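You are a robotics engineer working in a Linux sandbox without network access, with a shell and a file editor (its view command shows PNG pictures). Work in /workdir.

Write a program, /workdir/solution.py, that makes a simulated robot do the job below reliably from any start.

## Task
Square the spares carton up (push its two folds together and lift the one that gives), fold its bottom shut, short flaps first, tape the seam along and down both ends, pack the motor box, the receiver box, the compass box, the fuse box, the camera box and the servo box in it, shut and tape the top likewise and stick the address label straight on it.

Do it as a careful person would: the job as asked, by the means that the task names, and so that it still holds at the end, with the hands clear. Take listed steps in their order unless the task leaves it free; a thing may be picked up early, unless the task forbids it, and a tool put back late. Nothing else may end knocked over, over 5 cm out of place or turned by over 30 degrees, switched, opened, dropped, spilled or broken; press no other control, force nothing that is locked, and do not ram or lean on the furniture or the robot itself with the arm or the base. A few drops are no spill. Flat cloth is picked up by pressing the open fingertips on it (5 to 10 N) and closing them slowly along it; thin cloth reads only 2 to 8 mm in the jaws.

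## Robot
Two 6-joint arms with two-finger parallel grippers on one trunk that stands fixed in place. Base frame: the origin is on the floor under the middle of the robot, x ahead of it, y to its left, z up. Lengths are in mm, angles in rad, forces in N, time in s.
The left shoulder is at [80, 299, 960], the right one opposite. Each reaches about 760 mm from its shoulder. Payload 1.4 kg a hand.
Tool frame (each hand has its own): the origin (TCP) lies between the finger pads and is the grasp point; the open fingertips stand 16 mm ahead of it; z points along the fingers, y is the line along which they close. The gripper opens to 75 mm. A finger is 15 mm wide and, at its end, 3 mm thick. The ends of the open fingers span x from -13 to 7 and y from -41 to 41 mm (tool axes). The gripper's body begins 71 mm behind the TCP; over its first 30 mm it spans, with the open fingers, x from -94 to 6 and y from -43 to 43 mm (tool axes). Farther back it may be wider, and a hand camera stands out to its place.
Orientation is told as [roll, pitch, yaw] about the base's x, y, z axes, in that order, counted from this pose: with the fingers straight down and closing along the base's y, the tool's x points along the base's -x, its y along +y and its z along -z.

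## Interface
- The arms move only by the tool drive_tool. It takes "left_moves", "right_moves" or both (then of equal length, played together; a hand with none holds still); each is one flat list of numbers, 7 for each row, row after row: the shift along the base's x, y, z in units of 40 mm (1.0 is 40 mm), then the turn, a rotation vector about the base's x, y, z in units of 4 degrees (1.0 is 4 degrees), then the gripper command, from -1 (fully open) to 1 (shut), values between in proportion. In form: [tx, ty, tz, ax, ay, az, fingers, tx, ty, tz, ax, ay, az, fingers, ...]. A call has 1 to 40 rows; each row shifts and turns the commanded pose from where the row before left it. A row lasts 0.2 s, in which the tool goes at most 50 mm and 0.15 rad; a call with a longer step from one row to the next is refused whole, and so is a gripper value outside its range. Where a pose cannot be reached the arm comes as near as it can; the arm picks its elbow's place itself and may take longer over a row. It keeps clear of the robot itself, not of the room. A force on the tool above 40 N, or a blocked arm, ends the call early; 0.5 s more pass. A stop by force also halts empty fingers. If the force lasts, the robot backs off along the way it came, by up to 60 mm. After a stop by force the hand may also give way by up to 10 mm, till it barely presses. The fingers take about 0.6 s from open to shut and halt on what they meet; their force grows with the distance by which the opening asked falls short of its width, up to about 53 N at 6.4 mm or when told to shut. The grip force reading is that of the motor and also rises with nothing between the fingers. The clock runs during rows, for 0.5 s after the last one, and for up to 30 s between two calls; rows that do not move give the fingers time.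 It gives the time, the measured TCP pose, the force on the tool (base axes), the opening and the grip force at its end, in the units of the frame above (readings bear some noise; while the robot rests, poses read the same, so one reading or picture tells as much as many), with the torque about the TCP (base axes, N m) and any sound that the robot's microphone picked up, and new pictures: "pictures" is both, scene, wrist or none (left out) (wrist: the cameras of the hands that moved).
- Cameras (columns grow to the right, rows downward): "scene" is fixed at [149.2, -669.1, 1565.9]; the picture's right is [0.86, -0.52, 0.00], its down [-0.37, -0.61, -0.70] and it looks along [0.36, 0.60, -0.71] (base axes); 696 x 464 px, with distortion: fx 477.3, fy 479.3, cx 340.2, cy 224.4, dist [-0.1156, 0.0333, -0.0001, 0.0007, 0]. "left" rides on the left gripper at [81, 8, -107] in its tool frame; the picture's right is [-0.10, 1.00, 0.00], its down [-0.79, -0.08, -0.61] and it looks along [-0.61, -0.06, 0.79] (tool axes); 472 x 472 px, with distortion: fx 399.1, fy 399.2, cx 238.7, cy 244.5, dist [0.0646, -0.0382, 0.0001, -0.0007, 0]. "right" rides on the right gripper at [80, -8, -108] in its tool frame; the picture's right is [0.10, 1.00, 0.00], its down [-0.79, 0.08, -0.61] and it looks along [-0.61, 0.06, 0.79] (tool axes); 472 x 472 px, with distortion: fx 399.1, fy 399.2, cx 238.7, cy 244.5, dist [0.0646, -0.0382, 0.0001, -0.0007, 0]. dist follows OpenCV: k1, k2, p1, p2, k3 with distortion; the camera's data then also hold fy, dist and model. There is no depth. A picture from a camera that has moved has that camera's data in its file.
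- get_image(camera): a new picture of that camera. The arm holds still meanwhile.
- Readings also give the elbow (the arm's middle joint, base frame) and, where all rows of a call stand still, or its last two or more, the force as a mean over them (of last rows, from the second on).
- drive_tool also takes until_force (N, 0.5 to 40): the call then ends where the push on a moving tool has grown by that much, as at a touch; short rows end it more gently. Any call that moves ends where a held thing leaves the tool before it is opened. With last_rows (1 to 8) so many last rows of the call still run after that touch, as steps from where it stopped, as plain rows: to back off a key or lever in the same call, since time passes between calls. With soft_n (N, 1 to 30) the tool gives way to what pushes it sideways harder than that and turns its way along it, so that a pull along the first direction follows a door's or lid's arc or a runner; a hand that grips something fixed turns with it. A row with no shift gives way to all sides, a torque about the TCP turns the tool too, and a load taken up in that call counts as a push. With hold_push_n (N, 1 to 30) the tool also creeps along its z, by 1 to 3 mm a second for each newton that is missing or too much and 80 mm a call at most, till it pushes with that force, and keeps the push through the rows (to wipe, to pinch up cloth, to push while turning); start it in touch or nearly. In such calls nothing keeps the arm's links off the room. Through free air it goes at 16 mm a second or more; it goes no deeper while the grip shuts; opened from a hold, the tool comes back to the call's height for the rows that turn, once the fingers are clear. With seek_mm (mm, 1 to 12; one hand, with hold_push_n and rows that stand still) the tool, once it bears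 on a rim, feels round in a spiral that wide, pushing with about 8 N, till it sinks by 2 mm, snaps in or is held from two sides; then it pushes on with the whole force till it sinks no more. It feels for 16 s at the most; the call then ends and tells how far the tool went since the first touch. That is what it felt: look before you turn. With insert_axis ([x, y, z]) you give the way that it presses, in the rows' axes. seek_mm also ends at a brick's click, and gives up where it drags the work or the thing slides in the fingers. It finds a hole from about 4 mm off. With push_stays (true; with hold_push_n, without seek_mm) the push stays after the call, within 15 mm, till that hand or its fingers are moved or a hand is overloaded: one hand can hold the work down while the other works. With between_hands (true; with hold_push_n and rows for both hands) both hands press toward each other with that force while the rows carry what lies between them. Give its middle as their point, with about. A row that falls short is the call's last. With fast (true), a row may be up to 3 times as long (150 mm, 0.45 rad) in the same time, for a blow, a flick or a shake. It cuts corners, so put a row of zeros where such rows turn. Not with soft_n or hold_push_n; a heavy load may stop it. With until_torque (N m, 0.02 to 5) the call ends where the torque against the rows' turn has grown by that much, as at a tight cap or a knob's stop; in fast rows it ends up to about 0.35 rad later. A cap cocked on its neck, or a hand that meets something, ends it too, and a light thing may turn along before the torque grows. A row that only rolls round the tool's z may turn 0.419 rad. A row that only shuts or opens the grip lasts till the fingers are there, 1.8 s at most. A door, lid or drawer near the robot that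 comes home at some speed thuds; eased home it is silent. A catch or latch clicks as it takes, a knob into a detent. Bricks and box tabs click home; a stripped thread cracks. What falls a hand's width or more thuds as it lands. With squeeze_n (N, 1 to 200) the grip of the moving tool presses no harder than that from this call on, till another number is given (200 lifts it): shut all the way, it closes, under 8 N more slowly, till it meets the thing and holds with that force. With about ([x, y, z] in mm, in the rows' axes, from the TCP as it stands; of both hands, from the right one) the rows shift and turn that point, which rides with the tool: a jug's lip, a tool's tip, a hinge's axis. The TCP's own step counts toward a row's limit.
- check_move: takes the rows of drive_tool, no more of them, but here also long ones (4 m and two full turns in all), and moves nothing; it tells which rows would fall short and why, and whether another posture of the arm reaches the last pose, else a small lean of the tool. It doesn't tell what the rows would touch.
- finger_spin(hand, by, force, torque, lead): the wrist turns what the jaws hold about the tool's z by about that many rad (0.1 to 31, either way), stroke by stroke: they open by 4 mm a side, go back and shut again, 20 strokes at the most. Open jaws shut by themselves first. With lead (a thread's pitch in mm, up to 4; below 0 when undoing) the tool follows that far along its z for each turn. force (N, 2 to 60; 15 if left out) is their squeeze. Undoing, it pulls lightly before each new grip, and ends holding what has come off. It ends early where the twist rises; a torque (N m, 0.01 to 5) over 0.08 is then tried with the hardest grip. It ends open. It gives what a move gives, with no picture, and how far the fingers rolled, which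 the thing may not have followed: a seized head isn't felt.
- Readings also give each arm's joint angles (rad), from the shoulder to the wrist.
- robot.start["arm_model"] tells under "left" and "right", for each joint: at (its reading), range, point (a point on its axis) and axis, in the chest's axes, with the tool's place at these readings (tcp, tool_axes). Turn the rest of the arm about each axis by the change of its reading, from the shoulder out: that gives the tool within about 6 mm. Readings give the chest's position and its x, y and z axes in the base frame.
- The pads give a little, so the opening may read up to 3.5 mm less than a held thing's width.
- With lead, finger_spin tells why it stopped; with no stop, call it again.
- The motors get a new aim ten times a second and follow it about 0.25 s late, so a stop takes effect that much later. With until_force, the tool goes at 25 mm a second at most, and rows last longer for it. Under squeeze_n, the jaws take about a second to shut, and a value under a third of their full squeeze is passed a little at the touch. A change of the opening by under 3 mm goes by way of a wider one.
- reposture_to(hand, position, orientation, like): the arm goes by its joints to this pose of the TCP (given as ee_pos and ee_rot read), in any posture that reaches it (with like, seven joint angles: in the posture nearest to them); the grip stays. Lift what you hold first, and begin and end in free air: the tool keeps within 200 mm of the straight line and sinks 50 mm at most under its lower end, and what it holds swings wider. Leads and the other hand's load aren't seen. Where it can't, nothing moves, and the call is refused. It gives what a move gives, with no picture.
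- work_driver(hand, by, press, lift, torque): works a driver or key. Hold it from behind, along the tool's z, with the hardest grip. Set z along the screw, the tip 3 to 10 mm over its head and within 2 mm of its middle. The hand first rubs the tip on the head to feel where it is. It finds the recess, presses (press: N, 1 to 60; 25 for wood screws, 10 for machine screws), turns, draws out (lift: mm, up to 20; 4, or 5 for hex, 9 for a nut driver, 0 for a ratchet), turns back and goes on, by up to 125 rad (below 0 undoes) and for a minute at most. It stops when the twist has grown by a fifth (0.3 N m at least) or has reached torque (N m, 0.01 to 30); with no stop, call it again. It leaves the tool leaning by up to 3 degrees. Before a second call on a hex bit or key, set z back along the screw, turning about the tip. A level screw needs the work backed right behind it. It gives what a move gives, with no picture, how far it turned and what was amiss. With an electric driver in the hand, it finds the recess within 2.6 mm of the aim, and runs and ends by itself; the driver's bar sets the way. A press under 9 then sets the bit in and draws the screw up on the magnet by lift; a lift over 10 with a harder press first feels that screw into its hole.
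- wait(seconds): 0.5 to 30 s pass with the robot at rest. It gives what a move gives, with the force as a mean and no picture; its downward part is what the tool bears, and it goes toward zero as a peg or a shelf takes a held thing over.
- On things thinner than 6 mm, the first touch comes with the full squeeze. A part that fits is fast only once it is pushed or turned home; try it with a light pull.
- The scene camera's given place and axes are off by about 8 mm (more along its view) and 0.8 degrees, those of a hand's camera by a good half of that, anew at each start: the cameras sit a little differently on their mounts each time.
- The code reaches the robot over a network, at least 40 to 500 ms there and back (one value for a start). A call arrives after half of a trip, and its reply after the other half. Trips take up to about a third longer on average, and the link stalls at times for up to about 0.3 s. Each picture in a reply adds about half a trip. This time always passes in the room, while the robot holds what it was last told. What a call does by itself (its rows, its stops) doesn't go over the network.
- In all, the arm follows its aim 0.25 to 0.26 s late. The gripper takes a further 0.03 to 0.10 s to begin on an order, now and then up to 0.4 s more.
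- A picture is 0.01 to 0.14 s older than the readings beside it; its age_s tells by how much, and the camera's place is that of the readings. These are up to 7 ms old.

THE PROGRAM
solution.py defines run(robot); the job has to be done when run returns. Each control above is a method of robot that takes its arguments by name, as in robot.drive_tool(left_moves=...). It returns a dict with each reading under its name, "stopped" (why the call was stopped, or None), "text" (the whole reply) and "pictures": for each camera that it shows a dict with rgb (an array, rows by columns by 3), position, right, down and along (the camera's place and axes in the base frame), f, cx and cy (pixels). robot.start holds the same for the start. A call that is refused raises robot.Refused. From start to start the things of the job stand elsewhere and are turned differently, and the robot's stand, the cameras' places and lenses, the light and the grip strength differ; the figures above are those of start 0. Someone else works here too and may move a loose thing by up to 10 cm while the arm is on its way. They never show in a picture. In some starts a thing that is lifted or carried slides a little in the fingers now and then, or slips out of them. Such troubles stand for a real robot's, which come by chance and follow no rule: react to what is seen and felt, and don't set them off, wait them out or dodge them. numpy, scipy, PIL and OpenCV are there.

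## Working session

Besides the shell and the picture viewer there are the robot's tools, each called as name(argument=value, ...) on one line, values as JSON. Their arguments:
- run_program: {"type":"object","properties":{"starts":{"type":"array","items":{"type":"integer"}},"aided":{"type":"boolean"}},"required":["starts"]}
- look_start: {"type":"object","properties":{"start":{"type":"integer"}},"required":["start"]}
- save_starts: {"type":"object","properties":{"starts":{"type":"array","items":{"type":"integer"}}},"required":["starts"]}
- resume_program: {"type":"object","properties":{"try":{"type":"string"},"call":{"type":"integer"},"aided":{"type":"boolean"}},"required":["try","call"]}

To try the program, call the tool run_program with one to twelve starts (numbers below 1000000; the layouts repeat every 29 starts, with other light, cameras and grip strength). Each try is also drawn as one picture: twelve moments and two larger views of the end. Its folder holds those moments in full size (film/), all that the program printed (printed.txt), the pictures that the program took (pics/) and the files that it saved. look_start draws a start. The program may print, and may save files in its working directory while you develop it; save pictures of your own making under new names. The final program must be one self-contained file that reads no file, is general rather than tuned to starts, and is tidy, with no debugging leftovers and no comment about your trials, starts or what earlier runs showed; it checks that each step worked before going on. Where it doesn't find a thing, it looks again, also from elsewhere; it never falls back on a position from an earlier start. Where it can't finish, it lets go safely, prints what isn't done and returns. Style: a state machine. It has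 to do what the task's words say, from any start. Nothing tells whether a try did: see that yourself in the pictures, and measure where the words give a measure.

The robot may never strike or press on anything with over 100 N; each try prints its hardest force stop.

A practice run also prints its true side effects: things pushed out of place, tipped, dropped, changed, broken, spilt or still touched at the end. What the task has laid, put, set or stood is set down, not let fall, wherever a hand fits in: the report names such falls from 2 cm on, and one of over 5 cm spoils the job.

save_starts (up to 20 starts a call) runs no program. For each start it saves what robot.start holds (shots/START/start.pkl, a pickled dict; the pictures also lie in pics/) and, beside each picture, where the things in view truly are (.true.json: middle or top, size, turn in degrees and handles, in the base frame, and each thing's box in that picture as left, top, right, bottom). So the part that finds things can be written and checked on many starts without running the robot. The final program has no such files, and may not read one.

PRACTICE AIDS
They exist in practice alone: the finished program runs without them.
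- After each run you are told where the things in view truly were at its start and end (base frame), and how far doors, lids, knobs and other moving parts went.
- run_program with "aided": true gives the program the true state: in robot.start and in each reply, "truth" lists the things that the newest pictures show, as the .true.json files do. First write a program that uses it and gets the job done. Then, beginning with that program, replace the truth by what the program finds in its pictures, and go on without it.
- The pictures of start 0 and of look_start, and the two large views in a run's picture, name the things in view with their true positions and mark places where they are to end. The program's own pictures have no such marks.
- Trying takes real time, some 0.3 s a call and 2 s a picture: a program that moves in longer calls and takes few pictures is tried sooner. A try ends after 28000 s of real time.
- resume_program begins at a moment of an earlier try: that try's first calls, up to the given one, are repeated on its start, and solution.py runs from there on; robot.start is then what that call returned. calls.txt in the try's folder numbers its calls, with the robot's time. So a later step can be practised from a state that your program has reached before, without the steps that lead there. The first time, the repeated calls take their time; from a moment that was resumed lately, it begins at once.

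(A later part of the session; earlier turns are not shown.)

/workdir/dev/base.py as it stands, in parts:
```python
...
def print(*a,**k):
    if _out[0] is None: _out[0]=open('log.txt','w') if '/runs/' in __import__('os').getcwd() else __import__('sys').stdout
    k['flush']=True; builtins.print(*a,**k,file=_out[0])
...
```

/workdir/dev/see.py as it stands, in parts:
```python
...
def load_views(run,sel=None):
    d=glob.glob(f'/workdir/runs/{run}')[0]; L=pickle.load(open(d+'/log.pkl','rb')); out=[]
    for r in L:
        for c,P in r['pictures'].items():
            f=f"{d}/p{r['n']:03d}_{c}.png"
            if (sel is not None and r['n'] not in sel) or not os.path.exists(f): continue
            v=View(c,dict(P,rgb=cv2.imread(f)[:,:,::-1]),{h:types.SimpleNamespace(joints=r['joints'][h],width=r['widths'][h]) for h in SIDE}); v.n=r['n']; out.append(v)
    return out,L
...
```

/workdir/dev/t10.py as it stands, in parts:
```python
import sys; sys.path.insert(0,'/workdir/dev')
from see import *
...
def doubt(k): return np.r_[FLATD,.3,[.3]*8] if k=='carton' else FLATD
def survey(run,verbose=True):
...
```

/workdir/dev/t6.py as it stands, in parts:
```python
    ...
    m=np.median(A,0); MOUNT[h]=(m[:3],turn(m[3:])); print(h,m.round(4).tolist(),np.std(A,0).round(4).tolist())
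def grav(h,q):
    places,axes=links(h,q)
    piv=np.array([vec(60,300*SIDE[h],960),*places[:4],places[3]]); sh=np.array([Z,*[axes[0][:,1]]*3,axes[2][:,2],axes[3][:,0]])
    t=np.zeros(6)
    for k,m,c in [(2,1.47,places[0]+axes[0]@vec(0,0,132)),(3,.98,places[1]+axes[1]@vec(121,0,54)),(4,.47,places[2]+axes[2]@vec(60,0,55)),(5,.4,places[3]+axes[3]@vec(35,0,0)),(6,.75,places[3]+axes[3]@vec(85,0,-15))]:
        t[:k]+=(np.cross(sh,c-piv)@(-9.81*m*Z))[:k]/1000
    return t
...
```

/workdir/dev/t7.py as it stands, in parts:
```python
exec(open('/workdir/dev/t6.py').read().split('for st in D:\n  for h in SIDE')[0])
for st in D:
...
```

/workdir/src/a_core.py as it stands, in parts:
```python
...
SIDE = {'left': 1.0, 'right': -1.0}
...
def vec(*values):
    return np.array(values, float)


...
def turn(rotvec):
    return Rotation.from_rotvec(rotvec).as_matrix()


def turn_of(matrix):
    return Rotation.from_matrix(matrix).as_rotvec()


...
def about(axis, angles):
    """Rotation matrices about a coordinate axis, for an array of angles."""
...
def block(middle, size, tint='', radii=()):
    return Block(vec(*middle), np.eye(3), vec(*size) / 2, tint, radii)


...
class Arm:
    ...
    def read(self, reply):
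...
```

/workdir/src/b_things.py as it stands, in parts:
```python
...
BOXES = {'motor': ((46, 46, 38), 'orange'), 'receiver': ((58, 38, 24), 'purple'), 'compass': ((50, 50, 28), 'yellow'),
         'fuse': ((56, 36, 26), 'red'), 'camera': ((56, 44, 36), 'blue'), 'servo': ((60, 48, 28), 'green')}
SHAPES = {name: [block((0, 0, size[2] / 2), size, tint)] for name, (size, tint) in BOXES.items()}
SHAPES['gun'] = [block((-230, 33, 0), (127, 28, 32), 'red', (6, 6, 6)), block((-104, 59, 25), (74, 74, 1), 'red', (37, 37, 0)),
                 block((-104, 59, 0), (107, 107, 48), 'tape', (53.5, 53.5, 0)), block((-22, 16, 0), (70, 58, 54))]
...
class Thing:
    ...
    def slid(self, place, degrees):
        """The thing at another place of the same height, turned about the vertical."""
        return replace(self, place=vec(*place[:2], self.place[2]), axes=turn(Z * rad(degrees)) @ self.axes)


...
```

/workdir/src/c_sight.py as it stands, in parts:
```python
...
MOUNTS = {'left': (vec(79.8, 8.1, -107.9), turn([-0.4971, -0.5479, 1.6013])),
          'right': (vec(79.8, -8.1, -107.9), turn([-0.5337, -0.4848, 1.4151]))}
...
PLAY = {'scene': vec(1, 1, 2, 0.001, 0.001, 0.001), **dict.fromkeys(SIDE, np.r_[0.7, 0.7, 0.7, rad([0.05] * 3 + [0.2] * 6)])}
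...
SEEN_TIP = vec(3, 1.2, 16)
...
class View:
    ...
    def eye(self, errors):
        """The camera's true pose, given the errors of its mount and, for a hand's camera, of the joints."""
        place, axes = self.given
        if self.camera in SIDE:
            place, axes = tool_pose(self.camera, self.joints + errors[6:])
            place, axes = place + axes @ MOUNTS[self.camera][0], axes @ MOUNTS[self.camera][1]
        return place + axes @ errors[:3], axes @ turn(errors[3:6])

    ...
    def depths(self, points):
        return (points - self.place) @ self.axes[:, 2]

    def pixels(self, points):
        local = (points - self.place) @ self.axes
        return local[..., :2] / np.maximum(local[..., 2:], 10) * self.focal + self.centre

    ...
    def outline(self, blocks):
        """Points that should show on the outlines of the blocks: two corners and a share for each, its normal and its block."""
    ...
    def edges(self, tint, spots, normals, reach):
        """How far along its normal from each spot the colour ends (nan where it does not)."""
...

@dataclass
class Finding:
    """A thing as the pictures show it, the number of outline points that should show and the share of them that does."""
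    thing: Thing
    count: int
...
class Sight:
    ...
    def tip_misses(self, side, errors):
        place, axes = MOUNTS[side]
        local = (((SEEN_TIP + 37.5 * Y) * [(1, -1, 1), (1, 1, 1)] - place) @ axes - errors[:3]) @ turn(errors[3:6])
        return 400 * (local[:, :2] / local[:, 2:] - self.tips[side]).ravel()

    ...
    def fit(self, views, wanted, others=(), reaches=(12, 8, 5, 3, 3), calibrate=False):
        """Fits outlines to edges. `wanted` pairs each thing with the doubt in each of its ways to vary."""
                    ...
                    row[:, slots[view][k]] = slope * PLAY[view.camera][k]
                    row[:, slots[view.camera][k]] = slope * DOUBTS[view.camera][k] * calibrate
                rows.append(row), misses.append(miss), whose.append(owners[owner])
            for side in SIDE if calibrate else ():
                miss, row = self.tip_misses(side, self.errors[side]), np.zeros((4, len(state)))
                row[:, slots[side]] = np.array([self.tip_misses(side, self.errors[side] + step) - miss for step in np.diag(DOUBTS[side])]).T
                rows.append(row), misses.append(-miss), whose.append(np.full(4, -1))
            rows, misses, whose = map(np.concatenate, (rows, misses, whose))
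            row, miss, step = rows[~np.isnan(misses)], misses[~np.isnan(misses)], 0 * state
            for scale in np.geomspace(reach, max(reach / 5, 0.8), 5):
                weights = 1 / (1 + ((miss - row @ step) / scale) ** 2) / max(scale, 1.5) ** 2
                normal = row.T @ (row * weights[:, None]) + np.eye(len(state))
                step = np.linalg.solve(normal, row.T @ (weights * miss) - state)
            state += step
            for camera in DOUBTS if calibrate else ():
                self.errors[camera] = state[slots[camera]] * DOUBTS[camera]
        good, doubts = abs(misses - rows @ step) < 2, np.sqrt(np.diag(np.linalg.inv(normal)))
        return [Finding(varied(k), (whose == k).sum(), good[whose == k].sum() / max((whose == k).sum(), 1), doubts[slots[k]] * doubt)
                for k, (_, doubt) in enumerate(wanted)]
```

```bash
cd /workdir && python3 - <<'E'
s=open('src/c_sight.py').read()
s=s.replace("""            row, miss, step = rows[~np.isnan(misses)], misses[~np.isnan(misses)], 0 * state
""","""            row, miss, edge, step = rows[~np.isnan(misses)], misses[~np.isnan(misses)], whose[~np.isnan(misses)] >= 0, 0 * state
""").replace("weights = 1 / (1 + ((miss - row @ step) / scale) ** 2) / max(scale, 1.5) ** 2","weights = np.where(edge, 1 / (1 + ((miss - row @ step) / scale) ** 2) / max(scale, 2) ** 2, 1)")
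open('src/c_sight.py','w').write(s)
s=open('src/b_things.py').read()
a=s.index("SHAPES['gun']"); b=s.index('\n\n@dataclass\nclass Thing')
s=s[:a]+'''SHAPES['gun'] = [block((-229, 33, 1), (130, 22, 32.5), 'red', (6, 6, 6)), block((-104, 59, 25.5), (74, 74, 1), 'red', (37, 37, 0)),
                 block((-104, 59, 0.5), (106, 106, 50), 'tape', (53, 53, 0)), block((-22, 16, 0), (70, 58, 54))]
SHAPES['label'] = [block((0, 0, 0), (114, 76, 0.2), 'white')]
SHAPES['feeder'] = [block((30, 0, -38), (110, 118, 74), 'dark'), *SHAPES['label']]
'''+s[b:]
open('src/b_things.py','w').write(s)
E
cat > dev/t11.py <<'E'
import sys; sys.path.insert(0,'/workdir/dev')
from t10 import *
import collections
G=collections.defaultdict(list); TM=[]
for run in sys.argv[1:]:
    S,V,F,TT=survey(run,False); e0={h:S.errors[h].copy() for h in SIDE}
    W=[(replace(f.thing,place=TT[f.thing.name].place),vec(.4,.4,0,0,0,3)) if f.thing.name in BOXES else (f.thing.slid(TT[f.thing.name].place,0),doubt(f.thing.name)) for f in F if f.thing.name in TT]
    F=S.fit(V,W,reaches=(16,12,8,5,3,3),calibrate=True)
    for h in SIDE: print('   ',h[0],np.degrees(e0[h][6:]).round(1),np.degrees(S.errors[h][3:]).round(1),S.tip_misses(h,S.errors[h]).round(1)); TM.append(np.r_[S.errors[h][:3],np.degrees(S.errors[h][3:])])
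    B=[b for f in F for b in f.thing.blocks]; C=F[0].thing
    for v in V:
        if v.camera=='scene': continue
        a,b,sh,P,N,ow=v.outline(B); px=v.pixels(P)
        for i in set(ow):
            m=v.edges(B[i].tint,px[ow==i],N[ow==i],4)
            for p,e in zip(P[ow==i],m):
                if np.isnan(e): continue
                if i<12:
                    l=(p-C.place)@C.axes; G[('end' if abs(l[0])>186 else 'side',int(np.sign(l[0])) if abs(l[0])>186 else 0,'flap' if i>3 else 'wall','long' if i%2==0 else 'short','up' if i%4>1 else 'low')].append(e*v.depths(p)/400)
                else: G[(B[i].tint,)].append(e)
for k in sorted(G): print(k,len(G[k]),np.median(G[k]).round(2))
print(np.mean(TM,0),np.std(TM,0))
E
time python3 dev/t11.py 031_start13 031_start19 031_start17 031_start14 030_start4 030_start8
```

```text
8s cart[15 -1 -0]1.0 gun[12 0 0]0.9 feed[12 0 -0]0.9 moto[16 -2 -0]1.0 rece[16 -1 -1]1.0 comp[16 -1 -0]1.0 fuse[15 -2 -0]0.9 came[14 -2 -1]0.9 serv[16 -1 -1]0.8
    l [ 0.2 -0.1 -0.5 -2.4 -0.4 -0.8] [-0.2  0.4  0.5  0.2 -1.4  1.6 -3.  -0.2 -1.3] [ 3.6 -0.1 -3.5  1.2]
    r [-0.6 -0.4  0.3 -2.6 -0.   0.7] [-0.1  0.1 -0.3 -0.  -1.   1.4 -3.  -0.   0.6] [ 2.5  1.  -2.6 -0.4]
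8s cart[2 13 2]1.0 gun[15 22 3]0.9 feed[19 21 2]0.8 moto[-4 8 2]0.7 rece[-11 13 2]0.9 comp[-8 15 2]1.0 fuse[-7 11 2]0.9 came[-6 21 3]0.9 serv[-12 8 2]0.9
    l [ 2.2  0.1  0.4  1.9 -0.9  3.4] [ 0.   0.3  0.5  0.4  0.8 -0.9  2.3 -1.   3.2] [-0.9  0.3  1.3 -0.4]
    r [ 2.6 -0.6  0.4 -3.4 -1.8 -0.1] [ 0.2 -0.2 -0.   1.2 -1.5  1.9 -3.9 -1.9  0.2] [ 2.7  0.1 -3.3  0.6]
6s cart[-9 5 1]1.0 gun[-3 9 2]0.9 feed[0 4 1]0.8 moto[-14 3 1]1.0 rece[-15 2 1]1.0 comp[-16 4 1]0.8 fuse[-13 5 0]0.9 came[-12 6 2]0.9 serv[-14 7 1]0.9
    l [1.1 0.1 0.6 2.5 0.1 1.4] [ 0.1  0.7  0.2  0.2  1.1 -1.3  3.3  0.   1.4] [-1.8  0.5  1.7 -0.9]
    r [ 0.7  0.   0.2  0.6  0.5 -4.8] [ 0.1 -0.2 -0.4 -0.1 -0.   0.3  0.5  0.5 -4.6] [ 0.9  0.4 -1.4 -0.1]
7s cart[10 2 1]1.0 gun[14 7 1]0.9 feed[16 4 1]0.8 moto[6 -0 1]0.8 rece[3 2 0]1.0 comp[5 2 2]0.9 fuse[4 1 1]0.9 came[5 5 1]0.9 serv[3 4 1]0.8
    l [ 1.5  0.5 -0.5 -0.  -1.3 -2.7] [-0.  -0.2  0.   1.4 -0.   0.3 -0.3 -1.3 -2.5] [ 1.6 -0.7 -2.   0.9]
    r [ 1.   0.1 -0.1 -2.7 -1.8 -0.1] [-0.1  0.   0.2  0.9 -0.4  0.6 -2.9 -1.8 -0.1] [ 2.2  0.3 -2.4  0.3]
15s cart[4 6 1]1.0 gun[6 13 1]1.0 feed[7 13 1]0.9 moto[-0 4 1]1.0 rece[-2 6 1]0.9 comp[-1 6 1]1.0 fuse[0 8 1]0.9 came[-2 9 1]0.9 serv[-3 7 1]1.0
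    l [ 2.  -0.  -0.   1.  -2.8  0. ] [-0.2 -0.1 -0.1  1.3  0.2 -0.3  1.1 -2.9 -0. ] [ 1.3 -0.4 -1.5  1. ]
    r [ 0.4 -0.9  1.6 -2.4  0.3 -0.9] [-0.3 -0.3 -0.3  0.1 -1.6  2.4 -2.4  0.3 -0.6] [ 1.2  0.  -1.8  0.3]
15s cart[4 6 0]1.0 gun[7 12 1]1.0 feed[8 12 -1]0.7 moto[3 5 0]1.0 rece[4 4 -0]1.0 comp[3 3 1]0.9 fuse[2 5 0]1.0 came[3 5 0]0.9 serv[4 5 1]0.9
    l [-0.1  0.1 -0.5  0.2  1.6 -1. ] [ 0.3 -0.1 -0.2 -0.7 -0.4  0.2 -0.   1.6 -1.4] [ 2.3  0.5 -2.   0.4]
    r [ 0.   0.6 -0.1 -1.   0.7 -6. ] [ 0.2 -0.4 -0.1  0.  -0.6  1.6 -1.4  0.6 -5.8] [ 1.   0.  -1.2  0.6]
('blue',) 790 -0.25
('dark',) 669 -0.55
('end', -1, 'flap', 'long', 'low') 251 -0.61
('end', -1, 'flap', 'short', 'up') 580 -0.01
('end', -1, 'wall', 'long', 'low') 192 0.07
('end', -1, 'wall', 'short', 'up') 428 0.23
('end', 1, 'flap', 'long', 'up') 458 -0.08
('end', 1, 'flap', 'short', 'low') 121 -0.23
('end', 1, 'wall', 'long', 'up') 386 0.03
('end', 1, 'wall', 'short', 'low') 127 0.41
('green',) 1032 -0.24
('orange',) 1228 -0.17
('purple',) 780 -0.24
('red',) 2106 -0.13
('side', 0, 'flap', 'long', 'low') 919 -0.02
('side', 0, 'flap', 'long', 'up') 1945 0.06
('side', 0, 'flap', 'short', 'low') 215 -0.19
('side', 0, 'flap', 'short', 'up') 952 0.0
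('side', 0, 'wall', 'long', 'up') 5 0.25
('side', 0, 'wall', 'short', 'up') 3 0.61
('tape',) 890 0.13
('white',) 526 0.22
('yellow',) 900 -0.22
[-0.64 -0.28  0.48  0.   -0.01  0.    0.4  -0.41  0.66 -0.8  -0.51 -0.9 ] [2.35 2.43 5.69 0.18 0.31 0.28 0.64 0.83 1.1  2.21 1.21 2.38]
real	1m26.998s
user	1m31.253s
sys	0m2.399s
```

```bash
cd /workdir && cat > dev/t11.py <<'E'
import sys; sys.path.insert(0,'/workdir/dev')
from t10 import *
import c_sight
D={}
for d in sorted(glob.glob('/workdir/runs/03[01]_*')):
    run=os.path.basename(d); P0=dict(PLAY)
    S,V,F,TT=survey(run,False); L=pickle.load(open(d+'/log.pkl','rb'))
    W=[(f.thing.slid(TT[f.thing.name].place,0),vec(.4,.4,0,0,0,3)) if f.thing.name in BOXES else (f.thing.slid(TT[f.thing.name].place,0),np.minimum(doubt(f.thing.name),3 if f.thing.name!='carton' else np.r_[.5,.5,[3]*13])) for f in F if f.thing.name in TT]
    for h in SIDE: PLAY[h]=np.r_[8,8,8,.02,.02,.02,[0]*6]
    F=S.fit(V,W,reaches=(20,16,12,8,5,3,3),calibrate=True); PLAY.update(P0)
    B=[b for f in F for b in f.thing.blocks]; D[run]=dict(tips=S.tips,views=[])
    for v in V:
        if v.camera=='scene' or v.n==0: continue
        a,b,sh,P,N,ow=v.outline(B); px=v.pixels(P); ok=np.zeros(len(P),bool)
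        for i in set(ow): ok[ow==i]=abs(v.edges(B[i].tint,px[ow==i],N[ow==i],3))<1.5
        if ok.sum()<40 or ok.mean()<.7: continue
        pull=(np.c_[N*v.focal,-(N*(px-v.centre)).sum(1)]@v.axes.T/v.depths(P)[:,None])[ok]; J=np.c_[pull,np.cross(P[ok]-v.place,pull)]
        prev=[r['joints'][v.camera] for r in L if r['n']<v.n and norm(r['joints'][v.camera]-v.joints)>.05][-1]
        D[run]['views'].append(dict(h=v.camera,n=v.n,q=v.joints,p=v.place,R=v.axes,H=J.T@J,dir=np.clip((v.joints-prev)/.02,-1,1)))
pickle.dump(D,open('/workdir/dev/poses2.pkl','wb'))
E
time python3 dev/t11.py >/dev/null
cat > dev/t12.py <<'E'
import sys; sys.path.insert(0,'/workdir/dev')
from see import *
D=pickle.load(open('/workdir/dev/poses2.pkl','rb'))
src=open('/workdir/dev/t6.py').read(); exec(src[src.index('def grav'):src.index('def eye')])
names=[f'off{i+1}' for i in range(6)]+['mx','my','mz','mrx','mry','mrz']+[f'flex{i+1}' for i in range(6)]+[f'dir{i+1}' for i in range(6)]+[f'gs{i+1}' for i in range(6)]+[f'gain{i+1}' for i in range(6)]+[f'g{i+1}{a}' for i in range(6) for a in ('x','y','z','rx','ry','rz')]+['tx','ty','tz']
def fk2(h,v,x):
    g=x[36:72].reshape(6,6); q=v['q']+rad(x[:6]+x[12:18]*(v['g']-[0,7,6,.8,0,0])+x[18:24]*v['dir']+x[24:30]*np.tanh(v['g']/.03)*[0,0,0,0,1,1]+x[30:36]*(v['q']-[0,.2,1.6,1,0,0]))
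    p=vec(60,300*SIDE[h],960); R=np.eye(3)
    for k,(ax,a,step) in enumerate([(2,q[0],(20,0,0)),(1,q[1],(0,0,264)),(1,q[2]-np.pi/2,(245,0,60)),(1,q[3],(74,0,0)),(2,q[4],(0,0,0)),(0,q[5],(166.35,0,-44))]):
        p=p+R@g[k,:3]; R=R@(turn(rad(g[k,3:])) if g[k,3:].any() else np.eye(3))@about(ax,a); p=p+R@vec(*step)
    R=R@FLANGE; p,R=p+R@MOUNTS[h][0],R@MOUNTS[h][1]; return p+R@x[6:9],R@turn(rad(x[9:12]))
def res(h,run,Vs,x):
    o=[]
    for v in Vs: p,R=fk2(h,v,x); o.append(v['W']@np.r_[p-v['p'],turn_of(R@v['R'].T)])
    pl,ax=MOUNTS[h]; l=(((SEEN_TIP+x[72:75]+37.5*Y)*[(1,-1,1),(1,1,1)]-pl)@ax-x[6:9])@turn(rad(x[9:12]))
    return np.concatenate(o+[400*(l[:,:2]/l[:,2:]-D[run]['tips'][h]).ravel()])
LIN=[]
for run in D:
  for h in SIDE:
    Vs=[v for v in D[run]['views'] if v['h']==h]
    for v in Vs: v['g']=grav(h,v['q']); v['W']=np.linalg.cholesky(np.linalg.inv(np.linalg.inv(v['H'])*1.5**2+np.diag([.3]*3+[.0008]*3)**2)).T
    f=least_squares(lambda y:np.r_[res(h,run,Vs,np.r_[y,[0]*63]),y/np.r_[[3]*6,[5]*3,[.5]*3]],np.zeros(12),method='lm'); x=np.r_[f.x,[0]*63]; r=res(h,run,Vs,x)
    J=np.array([(res(h,run,Vs,x+e*.01)-r)/.01 for e in np.eye(75)]).T; LIN.append((run,h,J,J@x-r))
pickle.dump((names,LIN),open('/workdir/dev/lin.pkl','wb'))
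E
time python3 dev/t12.py
cat > dev/t13.py <<'E'
import pickle,numpy as np
names,LIN=pickle.load(open('/workdir/dev/lin.pkl','rb'))
mu=np.zeros(75); sg=np.r_[[3]*6,[5]*3,[.5]*3,[.3]*24,np.tile([2,2,2,.3,.3,.3],6),.3,.3,.3]; s2=1
sg0=sg.copy()*2; sg0[:12]=.01; sg0[72:]=[3,1,.5]
for it in range(300):
    A=np.diag(1/sg0**2); b=np.zeros(75); K=[]
    for _,h,J,y in LIN:
        Si=np.linalg.inv(J*sg**2@J.T+s2*np.eye(len(y))); A+=J.T@Si@J; b+=J.T@Si@y; K.append(Si)
    mu=np.linalg.solve(A,b); X=[];G=[];e=0;n=0
    for (_,h,J,y),Si in zip(LIN,K):
        x=sg**2*(J.T@Si@(y-J@mu)); g=sg**2*np.diag(J.T@Si@J); X.append(x); G.append(g); e+=((y-J@(mu+x))**2).sum(); n+=len(y)-g.sum()
    sg=np.sqrt((np.array(X)**2).sum(0)/(np.sum(G,0)+1e-12))+1e-6; s2=e/n
print('noise',s2**.5); se=np.sqrt(np.diag(np.linalg.inv(A)))
print('mean',[f'{n}={m:.2f}±{e:.2f}' for n,m,e in zip(names,mu,se) if abs(m)>2*e or n[0]=='t'])
print('std',[f'{n}={s:.2f}' for n,s in zip(names,sg) if s>.02])
E
time python3 dev/t13.py
```

```text
noise 0.8162673597861556
mean ['flex6=-1.52±0.54', 'dir1=-0.07±0.01', 'dir2=-0.05±0.01', 'dir3=-0.02±0.01', 'dir4=-0.02±0.01', 'dir5=-0.02±0.01', 'gs5=0.10±0.01', 'gs6=-0.07±0.03', 'gain1=-0.17±0.02', 'gain2=-1.01±0.43', 'gain6=-0.13±0.02', 'g1rx=0.06±0.03', 'g1ry=-0.78±0.06', 'g6y=0.65±0.25', 'g6ry=0.18±0.05', 'tx=0.49±0.42', 'ty=1.64±0.21', 'tz=0.79±0.47']
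std ['off1=0.46', 'off2=0.27', 'off3=0.20', 'off4=1.77', 'off5=1.59', 'off6=2.10', 'mx=2.61', 'my=2.61', 'mz=5.35', 'mrx=0.28', 'mry=0.34', 'mrz=0.27', 'dir1=0.04', 'gain1=0.05', 'g1x=7.35', 'g1y=2.16', 'g1z=0.54', 'g1rx=0.16', 'g1ry=0.29', 'g1rz=0.05', 'g2y=0.18', 'g2z=0.54', 'g2rx=0.29', 'g2ry=0.03', 'g3y=0.18', 'g3z=0.56', 'g3ry=0.02', 'g4x=0.48', 'g4y=0.18', 'g4ry=0.18', 'g5x=0.44', 'g5y=0.18', 'g5z=0.82', 'g5rx=0.10', 'g5ry=0.14', 'g5rz=0.16', 'g6x=0.25', 'g6y=1.16', 'g6z=0.82', 'g6rx=0.21', 'g6ry=0.09', 'g6rz=0.16', 'tx=0.27']
real	2m52.401s
user	3m26.441s
sys	0m2.562s

real	0m6.473s
user	0m5.880s
sys	0m0.085s

real	0m1.453s
user	0m1.413s
sys	0m0.023s
```

```bash
cd /workdir && cat >> dev/t13.py <<'E'
np.set_printoptions(precision=1,suppress=True,linewidth=200)
for k in range(0,len(LIN),2): print(LIN[k][0],*[(mu+X[k+j])[[0,1,2,36,37,38,39,40]] for j in (0,1)])
E
python3 dev/t13.py | tail -16
```

```text
030_start1 [ 0.5  0.1 -0.   7.5 -0.8 -1.8  0.  -0.7] [  0.5  -0.2  -0.1 -19.8   0.2  -1.4   0.3  -0.6]
030_start4 [ 0.7  0.1  0.   4.1  3.  -1.7  0.3 -1.1] [ 0.2 -0.2 -0.  -5.6 -3.1 -1.6  0.1 -0.5]
030_start7 [ 0.1  0.1 -0.  -3.2 -1.  -1.5  0.1 -1.2] [-0.3  0.3  0.2  7.2 -0.3 -2.1 -0.1 -1.1]
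030_start8 [-0.2  0.  -0.1 -2.9 -3.7 -1.5  0.  -0.8] [-0.1  0.3  0.1 -1.8  0.7 -1.8 -0.1 -1.2]
031_start13 [  0.   -0.2  -0.1 -12.7  -0.4  -1.3   0.1  -0.8] [-0.1 -0.2 -0.  -9.9  0.5 -1.5 -0.  -0.8]
031_start14 [ 0.1  0.2 -0.  -2.5  3.9 -1.8  0.4 -1.1] [  0.6  -0.   -0.3 -11.6   1.6  -1.6   0.1  -0.7]
031_start17 [-0.   0.1  0.2 12.6 -1.  -1.9  0.2 -0.8] [-0.3 -0.  -0.2  3.2  4.3 -1.8 -0.1 -0.6]
031_start19 [ 0.   0.   0.3 10.9 -1.6 -1.6 -0.1 -0.6] [  0.5  -0.3  -0.2 -12.5   2.8  -1.2   0.1  -0.3]
031_start2 [-0.1  0.2  0.1  3.6  0.3 -1.5  0.1 -0.7] [ 0.4 -0.3 -0.1 -4.4  3.1 -1.6  0.1 -0.5]
031_start20 [ 0.7 -0.3  0.  -8.1 -0.8 -1.6  0.2 -0.7] [-0.7 -0.  -0.1 -2.5 -0.6 -1.5 -0.1 -0.7]
031_start22 [ 0.3  0.2  0.2  6.3  4.  -1.9  0.1 -1.2] [ 0.1 -0.1  0.2  5.2 -0.9 -2.   0.1 -0.6]
031_start25 [-0.1 -0.2 -0.1 -3.4 -0.6 -1.4  0.2 -0.5] [ 0.6 -0.  -0.2 -4.3  3.  -1.5  0.1 -0.6]
031_start3 [ 0.2  0.5  0.1 -0.9  1.7 -1.6  0.2 -1.4] [-1.   0.2  0.2 -0.1 -3.1 -1.7 -0.2 -1.2]
031_start5 [-0.7 -0.1 -0.1  4.6 -1.6 -1.6 -0.  -0.4] [-0.6 -0.1 -0.1 -0.  -1.8 -1.6 -0.2 -0.6]
031_start7 [-0.1  0.   0.  -2.3 -0.2 -1.7  0.2 -1.1] [-0.4  0.5  0.1 10.   1.2 -1.8 -0.1 -1. ]
031_start9 [ 0.  -0.5  0.  -3.   0.4 -1.5  0.1 -0.3] [-0.9  0.   0.2  0.5 -1.1 -1.7 -0.1 -0.9]
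```

```bash
cd /workdir; ls; ls src dev runs | head -150; wc -l src/*.py dev/*.py
```

```text
dev
old
pics
runs
shots
solution.py
src
start0
v
dev:
__pycache__
base.py
cart.py
dry.py
dv.py
fitk.py
gun.py
kin.py
lg
lin.pkl
mont.py
opt.py
poses.pkl
poses2.pkl
see.py
sh.py
t1.py
t10.py
t11.py
t12.py
t13.py
t2.py
t3.py
t4.py
t5.py
t6.py
t7.py
t8.py
t9.py
x1.py

runs:
003_start0
004_start0
005_start0
006_start0
007_start0
008_start0
009_start0
010_start0
011_start0
012_start0
013_start0
014_start0
015_start0
016_start0
017_start0
018_start0
019_start0
020_start0
021_start0
022_start0
023_start0
024_start0
025_start0
026_start0
027_start0
028_start0
029_start0
030_start1
030_start4
030_start7
030_start8
031_start13
031_start14
031_start17
031_start19
031_start2
031_start20
031_start22
031_start25
031_start3
031_start5
031_start7
031_start9

src:
__pycache__
a_core.py
b_things.py
c_sight.py
  414 src/a_core.py
   72 src/b_things.py
  281 src/c_sight.py
  200 dev/base.py
   31 dev/cart.py
    8 dev/dry.py
   73 dev/dv.py
   20 dev/fitk.py
   27 dev/gun.py
   35 dev/kin.py
   15 dev/mont.py
   26 dev/opt.py
   35 dev/see.py
   10 dev/sh.py
   22 dev/t1.py
   39 dev/t10.py
   20 dev/t11.py
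   24 dev/t12.py
   17 dev/t13.py
   14 dev/t2.py
   25 dev/t3.py
   10 dev/t4.py
   99 dev/t5.py
   32 dev/t6.py
   16 dev/t7.py
   31 dev/t8.py
   42 dev/t9.py
   26 dev/x1.py
 1664 total
```

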